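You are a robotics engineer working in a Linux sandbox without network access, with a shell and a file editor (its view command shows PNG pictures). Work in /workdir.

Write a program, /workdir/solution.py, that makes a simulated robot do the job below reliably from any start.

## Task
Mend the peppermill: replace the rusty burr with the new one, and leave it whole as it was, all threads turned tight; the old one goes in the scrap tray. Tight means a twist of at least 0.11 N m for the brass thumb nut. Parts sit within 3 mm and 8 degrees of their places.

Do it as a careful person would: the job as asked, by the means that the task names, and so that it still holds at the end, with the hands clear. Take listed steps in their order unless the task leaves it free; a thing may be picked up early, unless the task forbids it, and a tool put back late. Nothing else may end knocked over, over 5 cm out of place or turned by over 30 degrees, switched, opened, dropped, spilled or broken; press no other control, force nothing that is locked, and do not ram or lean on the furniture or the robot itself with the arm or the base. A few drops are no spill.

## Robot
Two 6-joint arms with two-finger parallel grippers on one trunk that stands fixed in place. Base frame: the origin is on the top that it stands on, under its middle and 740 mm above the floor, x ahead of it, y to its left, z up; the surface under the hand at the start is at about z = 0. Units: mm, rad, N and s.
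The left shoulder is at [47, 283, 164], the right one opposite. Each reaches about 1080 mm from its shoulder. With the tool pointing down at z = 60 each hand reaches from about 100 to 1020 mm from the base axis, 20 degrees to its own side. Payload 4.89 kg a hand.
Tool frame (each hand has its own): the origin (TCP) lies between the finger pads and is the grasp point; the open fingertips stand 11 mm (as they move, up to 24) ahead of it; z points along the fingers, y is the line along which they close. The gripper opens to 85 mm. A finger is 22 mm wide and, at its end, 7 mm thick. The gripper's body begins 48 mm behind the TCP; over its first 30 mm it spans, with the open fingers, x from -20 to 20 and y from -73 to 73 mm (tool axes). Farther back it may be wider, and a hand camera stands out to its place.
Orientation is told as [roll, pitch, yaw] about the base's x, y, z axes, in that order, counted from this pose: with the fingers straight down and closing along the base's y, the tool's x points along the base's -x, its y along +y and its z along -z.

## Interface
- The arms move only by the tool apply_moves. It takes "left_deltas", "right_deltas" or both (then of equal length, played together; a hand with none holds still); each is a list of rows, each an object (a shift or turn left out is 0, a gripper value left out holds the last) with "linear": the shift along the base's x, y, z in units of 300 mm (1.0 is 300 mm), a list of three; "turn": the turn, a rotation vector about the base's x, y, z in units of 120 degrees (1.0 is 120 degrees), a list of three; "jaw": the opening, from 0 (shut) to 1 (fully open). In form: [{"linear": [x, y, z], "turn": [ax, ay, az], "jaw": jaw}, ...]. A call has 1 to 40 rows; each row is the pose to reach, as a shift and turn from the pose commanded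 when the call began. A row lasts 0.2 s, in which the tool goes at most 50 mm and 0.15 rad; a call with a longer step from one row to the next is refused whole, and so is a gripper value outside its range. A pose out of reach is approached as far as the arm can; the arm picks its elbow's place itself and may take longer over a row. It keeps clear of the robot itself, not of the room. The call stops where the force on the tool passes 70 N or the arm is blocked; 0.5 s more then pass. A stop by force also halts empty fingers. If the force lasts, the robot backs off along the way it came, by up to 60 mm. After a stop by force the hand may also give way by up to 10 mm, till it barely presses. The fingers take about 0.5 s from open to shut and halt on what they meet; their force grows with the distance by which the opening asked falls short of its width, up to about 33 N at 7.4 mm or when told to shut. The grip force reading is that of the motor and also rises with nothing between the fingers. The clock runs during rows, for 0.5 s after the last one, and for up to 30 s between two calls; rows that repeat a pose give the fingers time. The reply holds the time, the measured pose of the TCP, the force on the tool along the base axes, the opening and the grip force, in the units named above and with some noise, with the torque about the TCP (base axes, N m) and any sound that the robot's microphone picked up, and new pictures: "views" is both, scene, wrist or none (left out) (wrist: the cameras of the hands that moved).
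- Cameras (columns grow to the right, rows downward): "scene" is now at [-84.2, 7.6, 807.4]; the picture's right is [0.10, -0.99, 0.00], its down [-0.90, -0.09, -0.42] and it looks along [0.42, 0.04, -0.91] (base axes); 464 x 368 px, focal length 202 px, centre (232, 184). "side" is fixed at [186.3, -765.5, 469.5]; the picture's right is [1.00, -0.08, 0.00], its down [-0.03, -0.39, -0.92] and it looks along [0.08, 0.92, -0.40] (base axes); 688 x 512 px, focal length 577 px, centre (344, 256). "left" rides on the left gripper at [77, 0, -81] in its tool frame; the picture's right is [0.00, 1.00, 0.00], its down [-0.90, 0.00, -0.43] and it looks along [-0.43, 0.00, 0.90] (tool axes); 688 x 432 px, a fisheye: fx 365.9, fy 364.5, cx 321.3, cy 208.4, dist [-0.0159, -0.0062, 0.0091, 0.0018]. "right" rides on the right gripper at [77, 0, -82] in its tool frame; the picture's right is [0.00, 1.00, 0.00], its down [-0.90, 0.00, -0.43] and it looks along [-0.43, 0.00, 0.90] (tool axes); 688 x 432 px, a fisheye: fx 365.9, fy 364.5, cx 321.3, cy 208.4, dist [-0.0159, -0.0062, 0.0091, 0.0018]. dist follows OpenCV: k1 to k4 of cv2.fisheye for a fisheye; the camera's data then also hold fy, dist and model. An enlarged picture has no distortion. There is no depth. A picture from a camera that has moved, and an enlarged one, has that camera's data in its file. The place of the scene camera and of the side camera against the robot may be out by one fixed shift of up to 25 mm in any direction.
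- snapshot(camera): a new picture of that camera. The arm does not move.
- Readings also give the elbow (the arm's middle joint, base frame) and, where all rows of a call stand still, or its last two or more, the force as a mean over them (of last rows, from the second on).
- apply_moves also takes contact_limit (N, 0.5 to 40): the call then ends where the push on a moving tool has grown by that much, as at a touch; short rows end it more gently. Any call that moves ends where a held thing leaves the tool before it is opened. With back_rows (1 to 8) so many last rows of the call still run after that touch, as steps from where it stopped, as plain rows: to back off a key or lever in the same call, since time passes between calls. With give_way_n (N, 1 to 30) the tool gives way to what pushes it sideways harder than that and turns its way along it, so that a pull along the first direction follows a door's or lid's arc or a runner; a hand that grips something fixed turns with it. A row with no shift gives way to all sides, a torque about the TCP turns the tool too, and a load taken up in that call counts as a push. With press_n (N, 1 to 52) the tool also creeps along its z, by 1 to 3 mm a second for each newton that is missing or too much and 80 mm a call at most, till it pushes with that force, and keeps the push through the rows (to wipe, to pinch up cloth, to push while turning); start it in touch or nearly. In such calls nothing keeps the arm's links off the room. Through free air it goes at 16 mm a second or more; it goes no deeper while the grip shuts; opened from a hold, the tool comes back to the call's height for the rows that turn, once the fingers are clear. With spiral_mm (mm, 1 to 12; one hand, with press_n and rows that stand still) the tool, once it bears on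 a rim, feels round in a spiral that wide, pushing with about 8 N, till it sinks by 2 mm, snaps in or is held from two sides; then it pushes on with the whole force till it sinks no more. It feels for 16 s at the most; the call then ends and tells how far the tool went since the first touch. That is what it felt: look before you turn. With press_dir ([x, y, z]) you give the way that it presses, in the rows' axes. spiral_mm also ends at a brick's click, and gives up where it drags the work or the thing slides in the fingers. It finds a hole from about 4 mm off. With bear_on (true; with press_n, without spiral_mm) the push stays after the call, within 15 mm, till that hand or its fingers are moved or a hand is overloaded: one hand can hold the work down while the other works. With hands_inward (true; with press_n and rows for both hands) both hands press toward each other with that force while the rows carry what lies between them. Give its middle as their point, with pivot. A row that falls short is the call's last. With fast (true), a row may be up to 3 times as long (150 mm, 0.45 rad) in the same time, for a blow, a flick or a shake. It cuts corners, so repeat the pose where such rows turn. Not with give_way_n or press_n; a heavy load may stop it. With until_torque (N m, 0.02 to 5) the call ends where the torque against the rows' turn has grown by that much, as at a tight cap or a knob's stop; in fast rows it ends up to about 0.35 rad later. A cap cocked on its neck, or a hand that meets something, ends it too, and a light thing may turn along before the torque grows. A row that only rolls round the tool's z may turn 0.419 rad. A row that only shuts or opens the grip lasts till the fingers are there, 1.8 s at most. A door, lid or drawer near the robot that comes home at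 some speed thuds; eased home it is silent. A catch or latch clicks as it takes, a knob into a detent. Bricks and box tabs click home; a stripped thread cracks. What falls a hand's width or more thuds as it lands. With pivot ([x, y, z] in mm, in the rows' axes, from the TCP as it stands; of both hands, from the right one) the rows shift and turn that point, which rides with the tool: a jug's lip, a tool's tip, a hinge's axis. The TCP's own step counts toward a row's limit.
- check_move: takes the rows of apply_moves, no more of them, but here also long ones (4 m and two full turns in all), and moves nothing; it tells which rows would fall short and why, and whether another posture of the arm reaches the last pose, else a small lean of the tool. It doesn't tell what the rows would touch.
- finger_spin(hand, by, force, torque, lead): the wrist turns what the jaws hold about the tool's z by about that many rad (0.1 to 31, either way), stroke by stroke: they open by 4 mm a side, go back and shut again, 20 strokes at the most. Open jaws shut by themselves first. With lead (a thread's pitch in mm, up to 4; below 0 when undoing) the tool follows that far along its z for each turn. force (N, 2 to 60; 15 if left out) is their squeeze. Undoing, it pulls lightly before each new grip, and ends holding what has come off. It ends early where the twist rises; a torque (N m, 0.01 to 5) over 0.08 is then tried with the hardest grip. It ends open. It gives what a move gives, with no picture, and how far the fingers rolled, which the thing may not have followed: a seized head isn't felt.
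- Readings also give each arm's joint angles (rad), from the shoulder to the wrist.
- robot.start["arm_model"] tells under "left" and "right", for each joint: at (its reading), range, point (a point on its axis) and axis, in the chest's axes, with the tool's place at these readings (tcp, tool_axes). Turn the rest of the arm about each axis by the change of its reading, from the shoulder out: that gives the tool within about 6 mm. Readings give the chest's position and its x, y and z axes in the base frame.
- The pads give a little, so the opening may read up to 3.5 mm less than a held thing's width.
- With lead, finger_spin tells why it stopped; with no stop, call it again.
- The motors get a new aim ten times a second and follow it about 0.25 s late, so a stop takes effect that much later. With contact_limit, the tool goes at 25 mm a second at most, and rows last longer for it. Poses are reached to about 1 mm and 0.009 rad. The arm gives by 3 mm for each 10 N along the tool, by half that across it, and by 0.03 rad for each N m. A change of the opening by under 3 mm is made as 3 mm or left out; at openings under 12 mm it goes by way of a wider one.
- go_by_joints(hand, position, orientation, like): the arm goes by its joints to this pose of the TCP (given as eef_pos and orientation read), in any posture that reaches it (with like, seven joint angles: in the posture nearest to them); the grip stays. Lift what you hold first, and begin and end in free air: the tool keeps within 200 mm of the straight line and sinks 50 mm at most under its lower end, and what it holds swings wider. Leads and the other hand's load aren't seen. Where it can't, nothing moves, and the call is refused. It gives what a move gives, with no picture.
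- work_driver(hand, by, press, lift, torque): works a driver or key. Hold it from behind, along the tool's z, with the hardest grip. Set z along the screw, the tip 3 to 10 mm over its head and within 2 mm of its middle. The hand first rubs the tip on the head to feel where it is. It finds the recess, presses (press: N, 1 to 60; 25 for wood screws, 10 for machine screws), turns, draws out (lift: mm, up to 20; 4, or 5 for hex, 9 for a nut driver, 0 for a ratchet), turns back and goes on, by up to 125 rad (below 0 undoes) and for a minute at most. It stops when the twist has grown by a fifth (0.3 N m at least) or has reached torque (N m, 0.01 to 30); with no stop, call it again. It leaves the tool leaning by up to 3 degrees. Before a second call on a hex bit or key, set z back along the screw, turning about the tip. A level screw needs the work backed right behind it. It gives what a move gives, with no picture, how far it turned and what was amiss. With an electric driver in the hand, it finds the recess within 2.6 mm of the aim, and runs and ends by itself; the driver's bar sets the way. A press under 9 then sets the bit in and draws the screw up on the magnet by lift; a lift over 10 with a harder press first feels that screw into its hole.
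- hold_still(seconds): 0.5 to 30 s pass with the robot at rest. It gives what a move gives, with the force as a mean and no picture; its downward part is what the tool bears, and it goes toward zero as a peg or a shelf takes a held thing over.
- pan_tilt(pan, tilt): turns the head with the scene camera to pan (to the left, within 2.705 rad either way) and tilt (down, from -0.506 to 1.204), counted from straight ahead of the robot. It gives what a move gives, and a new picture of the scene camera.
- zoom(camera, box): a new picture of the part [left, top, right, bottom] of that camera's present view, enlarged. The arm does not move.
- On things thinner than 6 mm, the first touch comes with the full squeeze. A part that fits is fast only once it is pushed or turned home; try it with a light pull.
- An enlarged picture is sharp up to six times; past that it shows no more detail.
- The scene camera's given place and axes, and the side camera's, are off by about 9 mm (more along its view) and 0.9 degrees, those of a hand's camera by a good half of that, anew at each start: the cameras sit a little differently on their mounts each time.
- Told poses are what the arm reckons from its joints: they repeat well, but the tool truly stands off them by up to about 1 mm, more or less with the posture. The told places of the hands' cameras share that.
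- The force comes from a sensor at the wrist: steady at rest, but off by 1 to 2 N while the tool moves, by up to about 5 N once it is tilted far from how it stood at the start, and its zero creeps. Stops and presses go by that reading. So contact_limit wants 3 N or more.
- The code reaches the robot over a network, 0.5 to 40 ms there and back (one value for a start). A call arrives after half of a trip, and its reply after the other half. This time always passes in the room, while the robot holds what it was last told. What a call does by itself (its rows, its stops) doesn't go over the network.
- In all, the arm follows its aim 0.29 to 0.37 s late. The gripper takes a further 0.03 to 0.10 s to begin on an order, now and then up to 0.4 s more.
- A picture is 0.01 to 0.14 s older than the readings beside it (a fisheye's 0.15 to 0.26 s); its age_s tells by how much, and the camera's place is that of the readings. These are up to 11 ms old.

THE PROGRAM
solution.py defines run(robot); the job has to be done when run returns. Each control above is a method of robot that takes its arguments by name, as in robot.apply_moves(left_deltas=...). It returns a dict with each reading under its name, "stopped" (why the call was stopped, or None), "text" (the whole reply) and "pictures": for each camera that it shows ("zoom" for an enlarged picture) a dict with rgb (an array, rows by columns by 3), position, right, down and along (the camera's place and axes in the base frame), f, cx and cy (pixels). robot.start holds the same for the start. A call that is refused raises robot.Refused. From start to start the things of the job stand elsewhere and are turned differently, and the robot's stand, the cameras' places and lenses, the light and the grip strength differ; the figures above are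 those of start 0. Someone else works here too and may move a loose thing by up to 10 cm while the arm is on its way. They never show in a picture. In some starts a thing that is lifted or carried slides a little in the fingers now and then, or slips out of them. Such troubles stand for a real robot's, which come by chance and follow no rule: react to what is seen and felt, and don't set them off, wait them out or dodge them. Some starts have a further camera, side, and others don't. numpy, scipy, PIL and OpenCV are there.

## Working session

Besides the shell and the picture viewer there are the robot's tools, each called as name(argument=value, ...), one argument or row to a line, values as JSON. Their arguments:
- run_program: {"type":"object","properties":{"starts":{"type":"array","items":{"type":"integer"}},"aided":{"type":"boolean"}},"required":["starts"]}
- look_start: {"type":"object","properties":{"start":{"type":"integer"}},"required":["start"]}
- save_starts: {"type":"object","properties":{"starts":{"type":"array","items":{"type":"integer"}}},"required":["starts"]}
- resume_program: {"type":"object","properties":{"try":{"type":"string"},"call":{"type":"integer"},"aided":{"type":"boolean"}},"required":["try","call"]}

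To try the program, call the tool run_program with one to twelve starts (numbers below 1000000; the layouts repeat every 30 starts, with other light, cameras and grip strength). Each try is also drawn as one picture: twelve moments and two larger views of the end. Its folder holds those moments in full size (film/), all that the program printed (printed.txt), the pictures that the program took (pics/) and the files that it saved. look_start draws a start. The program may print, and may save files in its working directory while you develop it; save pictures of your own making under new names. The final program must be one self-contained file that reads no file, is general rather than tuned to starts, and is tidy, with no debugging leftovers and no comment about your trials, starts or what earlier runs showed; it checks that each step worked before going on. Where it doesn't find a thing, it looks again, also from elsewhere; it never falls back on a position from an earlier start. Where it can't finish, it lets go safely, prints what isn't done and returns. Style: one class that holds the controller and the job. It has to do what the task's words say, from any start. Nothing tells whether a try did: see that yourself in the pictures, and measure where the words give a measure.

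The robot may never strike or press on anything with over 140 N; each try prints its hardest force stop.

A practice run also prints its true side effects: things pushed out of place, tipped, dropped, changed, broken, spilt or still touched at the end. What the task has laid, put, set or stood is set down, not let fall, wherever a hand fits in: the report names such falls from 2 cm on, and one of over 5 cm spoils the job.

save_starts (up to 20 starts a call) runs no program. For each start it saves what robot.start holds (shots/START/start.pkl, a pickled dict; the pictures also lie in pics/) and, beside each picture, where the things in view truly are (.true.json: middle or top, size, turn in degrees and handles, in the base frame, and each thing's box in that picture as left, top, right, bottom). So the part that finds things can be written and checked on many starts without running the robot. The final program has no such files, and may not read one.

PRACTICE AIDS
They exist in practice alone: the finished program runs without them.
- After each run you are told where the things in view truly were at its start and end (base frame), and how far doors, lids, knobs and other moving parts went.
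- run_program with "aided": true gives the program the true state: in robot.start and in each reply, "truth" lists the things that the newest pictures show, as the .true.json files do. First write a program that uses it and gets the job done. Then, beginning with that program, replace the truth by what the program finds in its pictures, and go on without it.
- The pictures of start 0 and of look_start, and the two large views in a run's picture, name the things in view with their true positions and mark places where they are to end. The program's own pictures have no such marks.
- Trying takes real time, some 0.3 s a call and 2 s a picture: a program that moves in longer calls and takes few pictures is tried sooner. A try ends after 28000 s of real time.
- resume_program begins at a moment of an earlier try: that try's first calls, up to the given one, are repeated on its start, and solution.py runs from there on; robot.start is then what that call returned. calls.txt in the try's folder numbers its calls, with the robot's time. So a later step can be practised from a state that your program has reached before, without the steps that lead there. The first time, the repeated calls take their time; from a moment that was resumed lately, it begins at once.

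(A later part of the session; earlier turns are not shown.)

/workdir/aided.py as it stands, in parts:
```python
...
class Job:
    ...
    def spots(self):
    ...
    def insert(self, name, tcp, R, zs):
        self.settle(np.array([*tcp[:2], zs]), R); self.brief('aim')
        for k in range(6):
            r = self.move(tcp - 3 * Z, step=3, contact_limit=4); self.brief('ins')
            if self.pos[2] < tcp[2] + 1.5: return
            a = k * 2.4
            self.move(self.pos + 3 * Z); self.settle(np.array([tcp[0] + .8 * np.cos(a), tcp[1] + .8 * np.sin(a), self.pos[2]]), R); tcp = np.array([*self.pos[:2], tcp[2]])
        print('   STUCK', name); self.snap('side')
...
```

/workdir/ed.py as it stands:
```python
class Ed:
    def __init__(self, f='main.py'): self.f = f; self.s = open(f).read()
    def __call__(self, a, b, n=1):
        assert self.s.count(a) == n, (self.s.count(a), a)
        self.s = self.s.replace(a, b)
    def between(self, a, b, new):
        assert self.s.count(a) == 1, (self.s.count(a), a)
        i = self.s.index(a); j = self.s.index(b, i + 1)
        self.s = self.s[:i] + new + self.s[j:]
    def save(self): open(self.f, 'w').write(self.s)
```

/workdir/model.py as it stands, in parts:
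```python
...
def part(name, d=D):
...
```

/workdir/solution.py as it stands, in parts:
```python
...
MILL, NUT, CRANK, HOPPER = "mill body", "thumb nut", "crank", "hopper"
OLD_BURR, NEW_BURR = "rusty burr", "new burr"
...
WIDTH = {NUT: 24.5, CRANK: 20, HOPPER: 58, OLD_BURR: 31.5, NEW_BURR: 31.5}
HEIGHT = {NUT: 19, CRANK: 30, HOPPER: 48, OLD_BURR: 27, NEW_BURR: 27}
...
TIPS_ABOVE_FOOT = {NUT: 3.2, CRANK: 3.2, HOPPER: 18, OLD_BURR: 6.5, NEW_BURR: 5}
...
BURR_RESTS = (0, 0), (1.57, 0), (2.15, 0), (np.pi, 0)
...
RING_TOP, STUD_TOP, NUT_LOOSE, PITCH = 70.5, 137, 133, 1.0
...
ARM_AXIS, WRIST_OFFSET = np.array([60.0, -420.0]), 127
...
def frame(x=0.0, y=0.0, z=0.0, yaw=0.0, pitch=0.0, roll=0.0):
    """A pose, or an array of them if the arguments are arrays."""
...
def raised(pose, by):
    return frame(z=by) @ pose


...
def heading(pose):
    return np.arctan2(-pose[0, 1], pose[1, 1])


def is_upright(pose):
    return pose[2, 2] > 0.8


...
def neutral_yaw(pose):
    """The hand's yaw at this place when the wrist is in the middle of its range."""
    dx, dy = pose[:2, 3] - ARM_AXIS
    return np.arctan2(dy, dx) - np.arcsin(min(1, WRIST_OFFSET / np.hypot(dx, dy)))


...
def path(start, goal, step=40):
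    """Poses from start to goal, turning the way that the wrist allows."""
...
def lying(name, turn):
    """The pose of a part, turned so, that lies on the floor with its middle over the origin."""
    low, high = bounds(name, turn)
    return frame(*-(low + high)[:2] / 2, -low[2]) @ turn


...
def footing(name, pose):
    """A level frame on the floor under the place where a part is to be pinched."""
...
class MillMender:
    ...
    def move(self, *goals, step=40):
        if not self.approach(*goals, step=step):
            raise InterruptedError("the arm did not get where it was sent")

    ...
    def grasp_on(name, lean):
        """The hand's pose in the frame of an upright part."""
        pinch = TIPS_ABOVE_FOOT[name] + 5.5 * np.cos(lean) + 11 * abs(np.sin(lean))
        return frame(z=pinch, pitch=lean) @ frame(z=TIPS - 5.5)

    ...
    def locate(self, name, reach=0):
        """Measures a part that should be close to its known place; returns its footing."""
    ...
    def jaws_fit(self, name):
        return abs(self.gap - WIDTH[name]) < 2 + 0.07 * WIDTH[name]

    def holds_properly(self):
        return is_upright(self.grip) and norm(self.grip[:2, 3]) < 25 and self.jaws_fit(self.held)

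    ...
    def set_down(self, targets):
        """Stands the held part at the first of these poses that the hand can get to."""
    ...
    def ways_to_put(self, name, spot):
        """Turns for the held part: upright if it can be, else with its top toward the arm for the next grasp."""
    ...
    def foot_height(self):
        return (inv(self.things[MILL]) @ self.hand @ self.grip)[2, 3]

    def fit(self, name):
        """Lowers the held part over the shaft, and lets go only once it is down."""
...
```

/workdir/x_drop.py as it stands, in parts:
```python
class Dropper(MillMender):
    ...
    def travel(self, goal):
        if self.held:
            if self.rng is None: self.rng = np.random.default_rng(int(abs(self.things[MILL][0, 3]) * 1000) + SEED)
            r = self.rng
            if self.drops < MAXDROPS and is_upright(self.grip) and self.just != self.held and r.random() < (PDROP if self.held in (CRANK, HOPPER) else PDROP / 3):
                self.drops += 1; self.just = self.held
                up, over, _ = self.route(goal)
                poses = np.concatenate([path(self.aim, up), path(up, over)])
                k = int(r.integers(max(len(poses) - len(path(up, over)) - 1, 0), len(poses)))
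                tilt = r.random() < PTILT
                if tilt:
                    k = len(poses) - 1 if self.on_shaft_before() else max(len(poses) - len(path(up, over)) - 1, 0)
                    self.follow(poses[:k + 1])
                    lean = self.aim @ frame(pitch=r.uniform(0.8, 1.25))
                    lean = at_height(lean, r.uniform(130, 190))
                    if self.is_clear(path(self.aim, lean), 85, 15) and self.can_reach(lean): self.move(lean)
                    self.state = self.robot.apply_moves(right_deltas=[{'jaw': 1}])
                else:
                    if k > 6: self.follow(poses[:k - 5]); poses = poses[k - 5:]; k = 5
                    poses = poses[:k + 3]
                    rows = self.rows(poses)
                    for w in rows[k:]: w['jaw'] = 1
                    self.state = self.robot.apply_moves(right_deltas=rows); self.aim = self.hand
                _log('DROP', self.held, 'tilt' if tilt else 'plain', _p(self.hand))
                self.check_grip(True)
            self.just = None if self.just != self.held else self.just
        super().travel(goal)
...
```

```bash
cd /workdir && cp main.py v/main_v4.py && cat > /tmp/e.py <<'EOF'
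import sys; sys.path.insert(0, '/workdir')
from ed import Ed
rep = Ed()
rep('OLD_BURR: 31.5, NEW_BURR: 31.5}', 'OLD_BURR: 31, NEW_BURR: 31}')
rep('''RESTS = {NUT: ((0, 0), (1.57, 0), (np.pi, 0)), HOPPER: ((0, 0), (1.45, 0), (np.pi, 0)),
         CRANK: ((0, 0), (0, 1.57), (0, -1.57), (0.27, np.pi)), OLD_BURR: BURR_RESTS, NEW_BURR: BURR_RESTS}
''', '''CRANK_RESTS = (0, 0), (-0.1, 1.22), (-0.1, -1.22), (0, 1.57), (0, -1.57), (0.27, np.pi)
RESTS = {NUT: ((0, 0), (1.57, 0), (np.pi, 0)), HOPPER: ((0, 0), (1.45, 0), (np.pi, 0)),
         CRANK: CRANK_RESTS, OLD_BURR: BURR_RESTS, NEW_BURR: BURR_RESTS}
''')
rep('''    def grasp_on(name, lean):
        """The hand's pose in the frame of an upright part."""
        pinch = TIPS_ABOVE_FOOT[name] + 5.5 * np.cos(lean) + 11 * abs(np.sin(lean))
''', '''    def grasp_at(tips, lean):
        """The hand's pose over a footing, with the fingertips so high above it."""
        pinch = tips + 5.5 * np.cos(lean) + 11 * abs(np.sin(lean))
''')
rep('''        leans = LEANS if is_upright(pose) else LEANS + (-0.5, 0.7)
        level = footing(name, pose)
        hands = [level @ frame(yaw=turn) @ self.grasp_on(name, lean) for lean in leans for turn in turns]
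''', '''        level, tips, leans = footing(name, pose), TIPS_ABOVE_FOOT[name], LEANS
        if not is_upright(pose):
            tips, leans = min(tips, 9), LEANS + (-0.5, 0.7)
        hands = [level @ frame(yaw=turn) @ self.grasp_at(tips, lean) for lean in leans for turn in turns]
''')
rep('''        return [frame(x, y, level[2, 3] + lift, heading(level) + turn) @ self.grasp_on(name, lean)
                for lift in (0, 9) for lean in LEANS for turn in TWELFTHS for x, y, _ in spots]
''', '''        return [frame(x, y, level[2, 3], heading(level) + turn) @ self.grasp_at(tips, lean)
                for tips in (4, 12) for lean in LEANS for turn in TWELFTHS for x, y, _ in spots]
''')
rep('return abs(self.gap - WIDTH[name]) < 2 + 0.07 * WIDTH[name]', 'return -3.5 < self.gap - WIDTH[name] < 2.2')
rep('''        if abs(self.gap - WIDTH[NUT]) > 3:
''', '''        if not self.jaws_fit(NUT):
''')
rep('def locate(self, name, reach=0):', 'def locate(self, name, reach=6):')
rep('''        """Stands the held part at the first of these poses that the hand can get to."""
        name = self.held
''', '''        """Puts the held part at the first of these poses that the hand can get to."""
        name, stands_for_sure = self.held, self.holds_properly()
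''')
rep('''        self.locate(name, 6)
''', '''        if stands_for_sure:
            self.locate(name)
''')
rep('''        self.move(self.aim @ frame(z=HEIGHT[name] + 12), step=15)
''', '''        if not stands_for_sure:
            self.lost[name] = self.things[name]
        self.move(self.aim @ frame(z=HEIGHT[name] + 12), step=15)
''')
rep('''        room = np.full(len(cells), float(enough))
''', '''        room = np.minimum(LEANING_REACH - norm(cells[:, :2] - ARM_AXIS, axis=1), enough)
''')
rep('''ARM_AXIS, WRIST_OFFSET = np.array([60.0, -420.0]), 127''', '''ARM_AXIS, WRIST_OFFSET, LEANING_REACH = np.array([60.0, -420.0]), 127, 800''')
rep('''        return frame(*cells[np.argsort(-merit)[:120:6], :2].T)
''', '''        spots, left = [], cells[np.argsort(-merit), :2]
        while len(spots) < 24:
            spots.append(frame(*left[0]))
            left = left[norm(left - left[0], axis=1) > 35]
        return spots
''')
rep('''        self.set_down([spot @ lying(name, turn) for spot in spots for turn in self.ways_to_put(name, spot)])
''', '''        as_held = [spot @ lying(name, frame(yaw=neutral_yaw(spot)) @ self.grip) for spot in spots]
        self.set_down([spot @ lying(name, turn) for spot in spots for turn in self.ways_to_put(name, spot)] + as_held)
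''')
rep.between('    def foot_height(self):', '    def fit(self', '''    def held_foot(self):
        """The middle of the held part's foot in the mill's frame."""
        return (inv(self.things[MILL]) @ self.hand @ self.grip)[:3, 3]

''')
rep('if self.foot_height() < seat + 1.5:', 'if self.held_foot()[2] < seat + 1.5:')
rep('''        if self.foot_height() > seat + 2:
            self.move(raised(self.aim, STUD_TOP + 25 - self.foot_height()), step=10)
''', '''        foot = self.held_foot()
        if foot[2] > seat + 2 or norm(foot[:2]) > 6:
            self.move(raised(self.aim, STUD_TOP + 25 - foot[2]), step=10)
''')
rep('troubles = (RuntimeError, InterruptedError, self.robot.Refused)', 'troubles = (RuntimeError, InterruptedError, ValueError, self.robot.Refused)')
rep.save()
EOF
python3 /tmp/e.py && grep -n "grasp_on\|foot_height" main.py; sed -i 's/^SEED, MAXDROPS, PDROP, PTILT = .*/SEED, MAXDROPS, PDROP, PTILT = 3, 2, 0.6, 0.7/; s/r.uniform(130, 190)/r.uniform(100, 150)/' x_drop.py && cat main.py debug.py x_drop.py > solution.py && python3 -c "import solution"
```

```text
(no output)
```

```bash
cd /workdir && wc -l main.py solution.py && cat x_drop.py && sed -n 1,420p main.py
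```

```text
  1296 main.py
  1437 solution.py
  2733 total

class Dropper(MillMender):
    rng = None; drops = 0; just = None
    def travel(self, goal):
        if self.held:
            if self.rng is None: self.rng = np.random.default_rng(int(abs(self.things[MILL][0, 3]) * 1000) + SEED)
            r = self.rng
            if self.drops < MAXDROPS and is_upright(self.grip) and self.just != self.held and r.random() < (PDROP if self.held in (CRANK, HOPPER) else PDROP / 3):
                self.drops += 1; self.just = self.held
                up, over, _ = self.route(goal)
                poses = np.concatenate([path(self.aim, up), path(up, over)])
                k = int(r.integers(max(len(poses) - len(path(up, over)) - 1, 0), len(poses)))
                tilt = r.random() < PTILT
                if tilt:
                    k = len(poses) - 1 if self.on_shaft_before() else max(len(poses) - len(path(up, over)) - 1, 0)
                    self.follow(poses[:k + 1])
                    lean = self.aim @ frame(pitch=r.uniform(0.8, 1.25))
                    lean = at_height(lean, r.uniform(100, 150))
                    if self.is_clear(path(self.aim, lean), 85, 15) and self.can_reach(lean): self.move(lean)
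                    self.state = self.robot.apply_moves(right_deltas=[{'jaw': 1}])
                else:
                    if k > 6: self.follow(poses[:k - 5]); poses = poses[k - 5:]; k = 5
                    poses = poses[:k + 3]
                    rows = self.rows(poses)
                    for w in rows[k:]: w['jaw'] = 1
                    self.state = self.robot.apply_moves(right_deltas=rows); self.aim = self.hand
                _log('DROP', self.held, 'tilt' if tilt else 'plain', _p(self.hand))
                self.check_grip(True)
            self.just = None if self.just != self.held else self.just
        super().travel(goal)
    def on_shaft_before(self):
        return norm((self.aim - self.things[MILL])[:2, 3]) < 30
MillMender = Dropper
SEED, MAXDROPS, PDROP, PTILT = 3, 2, 0.6, 0.7
"""Mend the peppermill with the right arm and its wrist camera.

Things are found by fitting their outlines to pictures. Poses are 4x4 matrices in the base frame
(mm, rad). A part's origin is the middle of its foot; the crank's arm points along its -x. The hand's
frame is the base frame's when the fingers point down: z runs to the wrist, the camera is at -x.

A setback that another attempt may cure raises InterruptedError; RuntimeError ends the job.
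"""
import cv2
import numpy as np
from numpy.linalg import inv, norm
from scipy.spatial.transform import Rotation

MILL, NUT, CRANK, HOPPER = "mill body", "thumb nut", "crank", "hopper"
OLD_BURR, NEW_BURR = "rusty burr", "new burr"
SCRAP, SPARES, LEAFLET = "scrap tray", "spares tray", "leaflet"

# Per part: width in the jaws, height, foot's height on the mill, fingertips' height above the foot.
WIDTH = {NUT: 24.5, CRANK: 20, HOPPER: 58, OLD_BURR: 31, NEW_BURR: 31}
HEIGHT = {NUT: 19, CRANK: 30, HOPPER: 48, OLD_BURR: 27, NEW_BURR: 27}
SEAT = {NUT: 127, CRANK: 115, HOPPER: 65, OLD_BURR: 65, NEW_BURR: 65}
TIPS_ABOVE_FOOT = {NUT: 3.2, CRANK: 3.2, HOPPER: 18, OLD_BURR: 6.5, NEW_BURR: 5}
# Where a fallen part is pinched, and the pitches and rolls at which a part may come to rest.
PINCH = {NUT: (0, 0, 13), CRANK: (-60, 0, 25), HOPPER: (0, 0, 30), OLD_BURR: (0, 0, 13), NEW_BURR: (0, 0, 13)}
BURR_RESTS = (0, 0), (1.57, 0), (2.15, 0), (np.pi, 0)
CRANK_RESTS = (0, 0), (-0.1, 1.22), (-0.1, -1.22), (0, 1.57), (0, -1.57), (0.27, np.pi)
RESTS = {NUT: ((0, 0), (1.57, 0), (np.pi, 0)), HOPPER: ((0, 0), (1.45, 0), (np.pi, 0)),
         CRANK: CRANK_RESTS, OLD_BURR: BURR_RESTS, NEW_BURR: BURR_RESTS}
RING_TOP, STUD_TOP, NUT_LOOSE, PITCH = 70.5, 137, 133, 1.0
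TRAY_FLOOR = {SCRAP: 4, SPARES: 5}
TRAY_RIM = {SCRAP: 22, SPARES: 12}
TIGHT_AIM, TIGHT_ENOUGH = 0.22, 0.15  # N m; the job asks for 0.11

ARM_AXIS, WRIST_OFFSET, LEANING_REACH = np.array([60.0, -420.0]), 127, 800
WRIST_BEHIND_TCP, WRIST_LINK, WRIST_RADIUS = 242, 100, 55
ROBOT_FEET = (((60, -420), 210), ((60, 380), 180), ((0, 0), 110))  # places, and radii out of reach
LEFT_REST, LEFT_TURN = np.array([620, 290, 890]), np.array([0, -1.5, 0])
TIPS = 23.8  # how far the fingertips reach beyond the TCP at most
CARRY, SURVEY = 220, 400
STROKE = 5.7
LEANS = 0, 0.2, 0.35, 0.5, -0.2, -0.35
TWELFTHS = np.array([0, -1, 1, -2, 2, -3, 3, -4, 4, -5, 5, 6]) * np.pi / 6
BETWEEN_FLUTES = TWELFTHS - np.pi / 12  # a burr has twelve, and twists if it is gripped on a ridge

# An outline point counts always, or only as the silhouette of a top or a bottom face.
ALWAYS, TOP, BOTTOM = 0, -1, 1


def frame(x=0.0, y=0.0, z=0.0, yaw=0.0, pitch=0.0, roll=0.0):
    """A pose, or an array of them if the arguments are arrays."""
    values = np.stack(np.broadcast_arrays(x, y, z, yaw, pitch, roll), -1).astype(float)
    flat = values.reshape(-1, 6)
    poses = np.tile(np.eye(4), (len(flat), 1, 1))
    poses[:, :3, :3] = Rotation.from_euler("ZYX", flat[:, 3:]).as_matrix()
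    poses[:, :3, 3] = flat[:, :3]
    return poses.reshape(values.shape[:-1] + (4, 4))


def place(pose, points):
    return points @ np.swapaxes(pose[..., :3, :3], -1, -2) + pose[..., None, :3, 3]


def raised(pose, by):
    return frame(z=by) @ pose


def at_height(pose, z):
    return raised(pose, z - pose[2, 3])


def heading(pose):
    return np.arctan2(-pose[0, 1], pose[1, 1])


def is_upright(pose):
    return pose[2, 2] > 0.8


def has_heading(name, pose):
    """Whether it shows which way a part in this pose is turned."""
    return name == CRANK or (-0.8 < pose[2, 2] and (name == HOPPER or not is_upright(pose)))


def wrap(angle):
    return (angle + np.pi) % (2 * np.pi) - np.pi


def facing(pose, other):
    """The pose, turned by half a turn if that brings its heading nearer to the other's."""
    return pose @ frame(yaw=np.pi * (np.cos(heading(pose) - heading(other)) < 0))


def span(reach, step):
    count = round(reach / step)
    return np.arange(-count, count + 1) * step


def grid(*axes):
    return np.stack(np.meshgrid(*axes, indexing="ij"), -1).reshape(-1, len(axes))


def neutral_yaw(pose):
    """The hand's yaw at this place when the wrist is in the middle of its range."""
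    dx, dy = pose[:2, 3] - ARM_AXIS
    return np.arctan2(dy, dx) - np.arcsin(min(1, WRIST_OFFSET / np.hypot(dx, dy)))


def wrist_joints(hand):
    """The middles of the wrist's three housings at this pose of the hand."""
    last = hand @ frame(z=WRIST_BEHIND_TCP)
    left = frame(yaw=neutral_yaw(last))[:3, 1]
    back = np.cross(hand[:3, 2], left)
    middle = last[:3, 3] + WRIST_LINK * back / norm(back)
    return [last[:3, 3], middle, middle - WRIST_OFFSET * left]


def path(start, goal, step=40):
    """Poses from start to goal, turning the way that the wrist allows."""
    ends = []
    for pose in (start, goal):
        yaw, pitch, roll = Rotation.from_matrix(pose[:3, :3]).as_euler("ZYX")
        middle = neutral_yaw(pose)
        ends.append(np.r_[pose[:3, 3], middle + wrap(yaw - middle), pitch, roll])
    change = ends[1] - ends[0]
    count = int(np.ceil(max(norm(change[:3]) / step, abs(change[3:]).sum() / 0.13, 1)))
    return frame(*np.linspace(*ends, count + 1)[1:].T)


def row(shift, turn):
    return {"linear": list(np.divide(shift, 300)), "turn": list(np.divide(turn, np.radians(120)))}


def circle(radius, z, count, kind=ALWAYS, x=0):
    """Outline points, each a place, a tangent and a kind."""
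    angle = (np.arange(count) + 0.5) * 2 * np.pi / count
    c, s, ones = np.cos(angle), np.sin(angle), np.ones(count)
    return np.c_[x + radius * c, radius * s, z * ones, -s, c, 0 * ones, kind * ones]


def line(start, end, count, kind=ALWAYS):
    along = np.subtract(end, start)
    points = start + np.outer((np.arange(count) + 0.5) / count, along)
    return np.c_[points, np.tile([*along / norm(along), kind], (count, 1))]


def strip(x0, x1, half, z, count, kind=ALWAYS):
    return np.r_[line((x0, -half, z), (x1, -half, z), count, kind),
                 line((x1, half, z), (x0, half, z), count, kind)]


def square(half, z, count, kind=ALWAYS):
    return np.r_[strip(-half, half, half, z, count, kind),
                 line((half, -half, z), (half, half, z), count, kind),
                 line((-half, half, z), (-half, -half, z), count, kind)]


def box(x0, x1, y0, y1, z0, z1):
    return "box", x0, x1, y0, y1, z0, z1


def block(half, z0, z1):
    return box(-half, half, -half, half, z0, z1)


def cone(r0, r1, z0, z1, x=0):
    return "cone", r0, r1, x, 0, z0, z1


def tray(name):
    rim = TRAY_RIM[name]
    return [box(-55, -50, -65, 65, 0, rim), box(50, 55, -65, 65, 0, rim),
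            box(-55, 55, -65, -60, 0, rim), box(-55, 55, 60, 65, 0, rim)]


def fingers(gap):
    half = gap / 2
    return [box(-11, 11, half, half + 8, -TIPS, 14), box(-11, 11, -half - 8, -half, -TIPS, 14),
            box(-17, 17, half + 2, half + 30, 10, 48), box(-17, 17, -half - 30, -half - 2, 10, 48)]


def within(points, solids, margin):
    """Which points lie in the solids, these grown by the margin."""
    x, y, z = np.moveaxis(points, -1, 0)
    hit = np.zeros(x.shape, bool)
    for kind, a, b, c, d, z0, z1 in solids:
        if kind == "box":
            across = (x > a - margin) & (x < b + margin) & (y > c - margin) & (y < d + margin)
        else:
            across = np.hypot(x - c, y - d) < a + (b - a) * np.clip((z - z0) / (z1 - z0), 0, 1) + margin
        hit |= across & (z > z0 - margin) & (z < z1 + margin)
    return hit


def flanks(solids, eye):
    """The lines along which a view from the side grazes the solids."""
    lines = []
    for kind, a, b, c, d, z0, z1 in solids:
        if kind == "box":
            ends = [((x, y, z0), (x, y, z1)) for x in (a, b) for y in (c, d)]
        else:
            dx, dy = eye[0] - c, eye[1] - d
            sides = np.arctan2(dy, dx) + np.array([-1, 1]) * np.arccos(min(a / np.hypot(dx, dy), 1))
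            ends = [place(frame(c, d, 0, side), np.array([[a, 0, z0], [b, 0, z1]])) for side in sides]
        lines += [line(start, end, int(z1 - z0) // 2 + 2) for start, end in ends]
    return np.vstack(lines)


def fill(boxes):
    """Points spread through the boxes, a finger's thickness or so apart."""
    return np.vstack([grid(*(np.linspace(low, high, int((high - low) / 12) + 2)
                             for low, high in zip(solid[1::2], solid[2::2]))) for solid in boxes])


def sample(image, pixels):
    flat = pixels.reshape(-1, 2).astype(np.float32)
    rows = np.resize(flat, (len(flat) // 1024 + 1, 1024, 2))
    values = cv2.remap(image, rows, None, cv2.INTER_LINEAR, borderMode=cv2.BORDER_REPLICATE)
    return values.reshape(-1, *image.shape[2:])[:len(flat)].reshape(pixels.shape[:-1] + image.shape[2:])


BURR_OUTLINE = np.r_[circle(5.22, 27, 32), circle(8.99, 27, 40), circle(15.2, 0, 36, BOTTOM)]
OUTLINE = {
    MILL: np.r_[square(43, 63.6, 20, TOP), square(43.25, 62.4, 20, BOTTOM), square(49.8, 8.2, 14, TOP),
                square(50.3, 0.5, 14, BOTTOM), circle(26.6, RING_TOP, 48), circle(31.1, RING_TOP, 48, TOP)],
    HOPPER: np.r_[circle(28.86, 48, 64), circle(26.28, 48, 64), circle(25.5, 0, 36, BOTTOM),
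                  strip(11, 25, 4.1, 47.1, 10), strip(-25, -11, 4.1, 47.1, 10),
                  circle(5.6, 47.9, 16), circle(9.57, 47.9, 24, TOP)],
    NUT: np.r_[circle(7.97, 19, 40), circle(12.58, 15.14, 48), circle(12.35, 0, 48, BOTTOM)],
    CRANK: np.r_[square(9.82, 12, 10, TOP), square(9.71, 0.2, 10, BOTTOM), square(3.73, 12, 5),
                 strip(-56, -12, 6, 9.6, 20, TOP), strip(-56, -12, 6, 6.5, 20, BOTTOM),
                 circle(10.84, 27.76, 36, TOP, -60.1), circle(10.95, 16.45, 36, BOTTOM, -60.1)],
    OLD_BURR: BURR_OUTLINE,
    NEW_BURR: BURR_OUTLINE,
    LEAFLET: np.r_[line((0, -210, 1), (0, 210, 1), 40), line((0, 210, 1), (138, 210, 264), 30),
                   line((0, -210, 1), (138, -210, 264), 30)],
}
FALLEN_BURR = np.r_[circle(5.22, 27, 20), circle(8.99, 27, 30), circle(15.3, 0, 40), circle(5.25, 0, 24),
                    circle(15.9, 17, 16, TOP)]
FALLEN_OUTLINE = {
    NUT: np.r_[circle(7.97, 19, 24), circle(12.58, 15.14, 30, TOP), circle(12.45, 0, 40), circle(3.7, 0, 24)],
    HOPPER: np.r_[circle(28.7, 47.6, 48), circle(26.28, 48, 30), circle(25.6, 0.9, 48), circle(17.3, 0, 48)],
    CRANK: np.r_[square(9.82, 12, 8, TOP), square(9.71, 0.2, 8, BOTTOM), square(3.73, 0, 4),
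                 strip(-56, -12, 5.5, 10.6, 20, TOP), strip(-56, -12, 5.5, 5.3, 20, BOTTOM),
                 circle(4.5, 0.3, 12, x=-60), circle(9.5, 29.8, 20, TOP, -60)],
    OLD_BURR: FALLEN_BURR,
    NEW_BURR: FALLEN_BURR,
}
BURR_SOLIDS = [cone(15.85, 15.85, 0, 17), cone(15.85, 9.1, 17, 27)]
SOLIDS = {
    MILL: [block(50, 0, 8), block(38, 8, 62), block(43, 61.5, 64), cone(5, 5, 64, 127), cone(3, 3, 127, STUD_TOP)],
    HOPPER: [cone(25.8, 25.8, 0, 22), cone(25.8, 29, 22, 32.5), cone(29, 29, 32.5, 47.4)],
    NUT: [cone(12.6, 12.6, 0, 15), cone(12.6, 8, 15, 19)],
    CRANK: [block(10, 0, 12), box(-68, -10, -6, 6, 6.3, 10),
            cone(11, 11, 15.8, 28.2, -60), cone(4.5, 4.5, 0.3, 6, -60)],
    OLD_BURR: BURR_SOLIDS,
    NEW_BURR: BURR_SOLIDS,
    SCRAP: tray(SCRAP),
    SPARES: tray(SPARES),
    LEAFLET: [box(max(z / 2 - 2, 0), 400, -210, 210, z, z + 38) for z in range(0, 265, 38)],
}
GRIPPER_BODY = [box(-20, 20, -73, 73, 48, 78), box(-45, 45, -45, 45, 78, 190), box(-100, -45, -30, 30, 60, 110)]

# Points that show a part's colour when it stands and when it has fallen.
FACE = {NUT: circle(4, 19, 12), HOPPER: circle(27.6, 48, 24), CRANK: line((-40, 0, 9.6), (-16, 0, 9.6), 12),
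        OLD_BURR: circle(7.1, 27, 12), NEW_BURR: circle(7.1, 27, 12)}
FOOT = {NUT: circle(8, 3, 12), HOPPER: circle(21, 3, 24), CRANK: line((-40, 0, 8), (-16, 0, 8), 12),
        OLD_BURR: circle(9, 3, 12), NEW_BURR: circle(9, 3, 12)}
# The bounds of a thing's red and blue, as log ratios to its green, less those of the table.
BRASS = (-0.15, 0.45), (-3, -0.35)
COLOUR = {NUT: BRASS, HOPPER: BRASS, CRANK: ((-0.5, 0.05), (0, 0.7)),
          OLD_BURR: ((0.08, 0.6), (-0.5, 0.15)), NEW_BURR: ((-0.4, 0.05), (-0.05, 0.5)),
          SCRAP: ((0.65, 3), (-1, 0.5)), SPARES: ((-1, -0.32), (0.28, 1))}


def showing(name, pose, eye, blockers=()):
    """The points of a thing's outline that show from the eye, past its own and the blockers' solids."""
    outline, local_eye = OUTLINE[name], place(inv(pose), eye)[0]
    if not is_upright(pose):
        outline = np.r_[FALLEN_OUTLINE[name], flanks(SOLIDS[name], local_eye)]
    sight = (local_eye - outline[:, :3]) / norm(local_eye - outline[:, :3], axis=1, keepdims=True)
    outward = sight[:, 0] * outline[:, 4] - sight[:, 1] * outline[:, 3]
    keep = (outward * np.sign(sight[:, 2]) * outline[:, 6] >= 0) & (abs((sight * outline[:, 3:6]).sum(1)) < 0.85)
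    rays = place(pose, outline[keep, None, :3] + sight[keep, None] * np.arange(1, 170, 1.5)[:, None])
    hidden = np.zeros(len(rays), bool)
    for where, solids in [(pose, SOLIDS[name]), *blockers]:
        hidden |= within(place(inv(where), rays), solids, -0.7).any(1)
    return outline[keep][~hidden]


def bounds(name, pose):
    """The lowest and the highest corner of the box round a part."""
    points = place(pose, FALLEN_OUTLINE[name][:, :3])
    return points.min(0), points.max(0)


def lying(name, turn):
    """The pose of a part, turned so, that lies on the floor with its middle over the origin."""
    low, high = bounds(name, turn)
    return frame(*-(low + high)[:2] / 2, -low[2]) @ turn


def ways_to_lie(name, yaw):
    poses = []
    for pitch, roll in RESTS[name]:
        rest = frame(yaw=yaw, pitch=pitch, roll=roll)
        count = (48 if name == CRANK else 18) if has_heading(name, rest) else 1
        poses += [turn @ lying(name, rest) for turn in frame(yaw=np.arange(count) * 2 * np.pi / count)]
    return poses


def footing(name, pose):
    """A level frame on the floor under the place where a part is to be pinched."""
    if is_upright(pose):
        return frame(*pose[:3, 3], heading(pose))
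    x, y, _ = place(pose, np.array(PINCH[name]))[0]
    yaw = heading(pose) if pose[2, 2] < -0.8 else np.arctan2(pose[1, 2], pose[0, 2])
    return frame(x, y, bounds(name, pose)[0][2], yaw)


def is_capsized(name, pose):
    """Whether it is the crank on its back, which has to be rolled on to its side first."""
    return name == CRANK and pose[2, 2] < -0.55


def righting(name, grip):
    """The lean of the hand that brings a part in this grip nearer to upright."""
    if is_capsized(name, grip):
        return frame(roll=1.0)
    if abs(grip[1, 2]) > 0.4:
        return frame()
    return frame(pitch=np.clip(-np.arctan2(grip[0, 2], grip[2, 2]), -0.5, 1.0))


class MillMender:
    def __init__(self, robot):
        self.robot = robot
        self.state = robot.start
        self.aim = self.hand
        self.lens = self.view(robot.start["pictures"]["right"])
        self.camera_on_hand = inv(self.hand) @ self.lens["camera"]
        self.mount = np.eye(4)
        self.table_colour = None
        self.overview = []
        self.things = {}
        self.lost = {}
        self.held = None
        self.grip = None
        self.held_width = None

    # The arm

    @property
    def hand(self):
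        return frame(*self.state["right_eef_pos"], *self.state["right_orientation"][::-1])

    @property
    def gap(self):
        return self.state["right_finger_gap"]

    def rows(self, poses):
        turns = Rotation.from_matrix(poses[:, :3, :3] @ self.aim[:3, :3].T).as_rotvec()
        for before, turn in zip(turns, turns[1:]):
            if norm(turn - before) > np.pi:
                turn -= 2 * np.pi * turn / norm(turn)
        return [row((pose - self.aim)[:3, 3], turn) for pose, turn in zip(poses, turns)]

    def command(self, rows, goal, **options):
        """Plays the rows, and tells whether they were stopped or fell short of the goal."""
        self.state = self.robot.apply_moves(right_deltas=rows, **options)
        stopped, error = self.state["stopped"] or "", self.hand - goal
        ended_early = bool(stopped) or norm(error[:3, 3]) > 5 or norm(error[:3, :3]) > 0.08
        self.aim = self.hand if ended_early or "press_n" in options else goal
        self.check_grip("left the tool" in stopped)
        return ended_early

    def rest(self):
        self.state = self.robot.hold_still(seconds=0.6)
        self.check_grip(False)

    def check_grip(self, gone):
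        if self.held and (gone or self.gap < 0.6 * self.held_width):
            name, self.held = self.held, None
            self.lost[name] = self.hand @ self.grip
            raise InterruptedError(f"the {name} slipped out of the fingers")

    def follow(self, poses, **options):
        for first in range(0, len(poses), 22):
            part = poses[first:first + 22]
            if self.command(self.rows(part), part[-1], **options):
                return True
        return False

    def approach(self, *goals, step=40):
        """Goes through free air by way of the goals, as far as the arm can; tells whether it got there."""
        legs = zip((self.aim,) + goals, goals)
        return not self.follow(np.concatenate([path(start, goal, step) for start, goal in legs]))

    def move(self, *goals, step=40):
        if not self.approach(*goals, step=step):
            raise InterruptedError("the arm did not get where it was sent")

    def feel(self, goal, step=3, force=4):
        """Goes slowly, and tells whether a touch ended the move."""
        return self.follow(path(self.aim, goal, step), contact_limit=force)

    def lower(self, goal):
        """Goes down slowly where nothing should be in the way, and backs off if something is."""
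        start = self.aim
        if self.feel(goal, step=8, force=6):
            self.move(start, step=20)
            raise InterruptedError("the hand was stopped on its way down")

    def settle(self, goal, tolerance=0.35):
        """Comes at the goal anew from above till the hand stands right over it."""
        for _ in range(5):
            if norm((self.hand - goal)[:2, 3]) < tolerance:
                return
            self.follow(np.array([raised(goal, 3), goal]))

    def jaws(self, gap):
```

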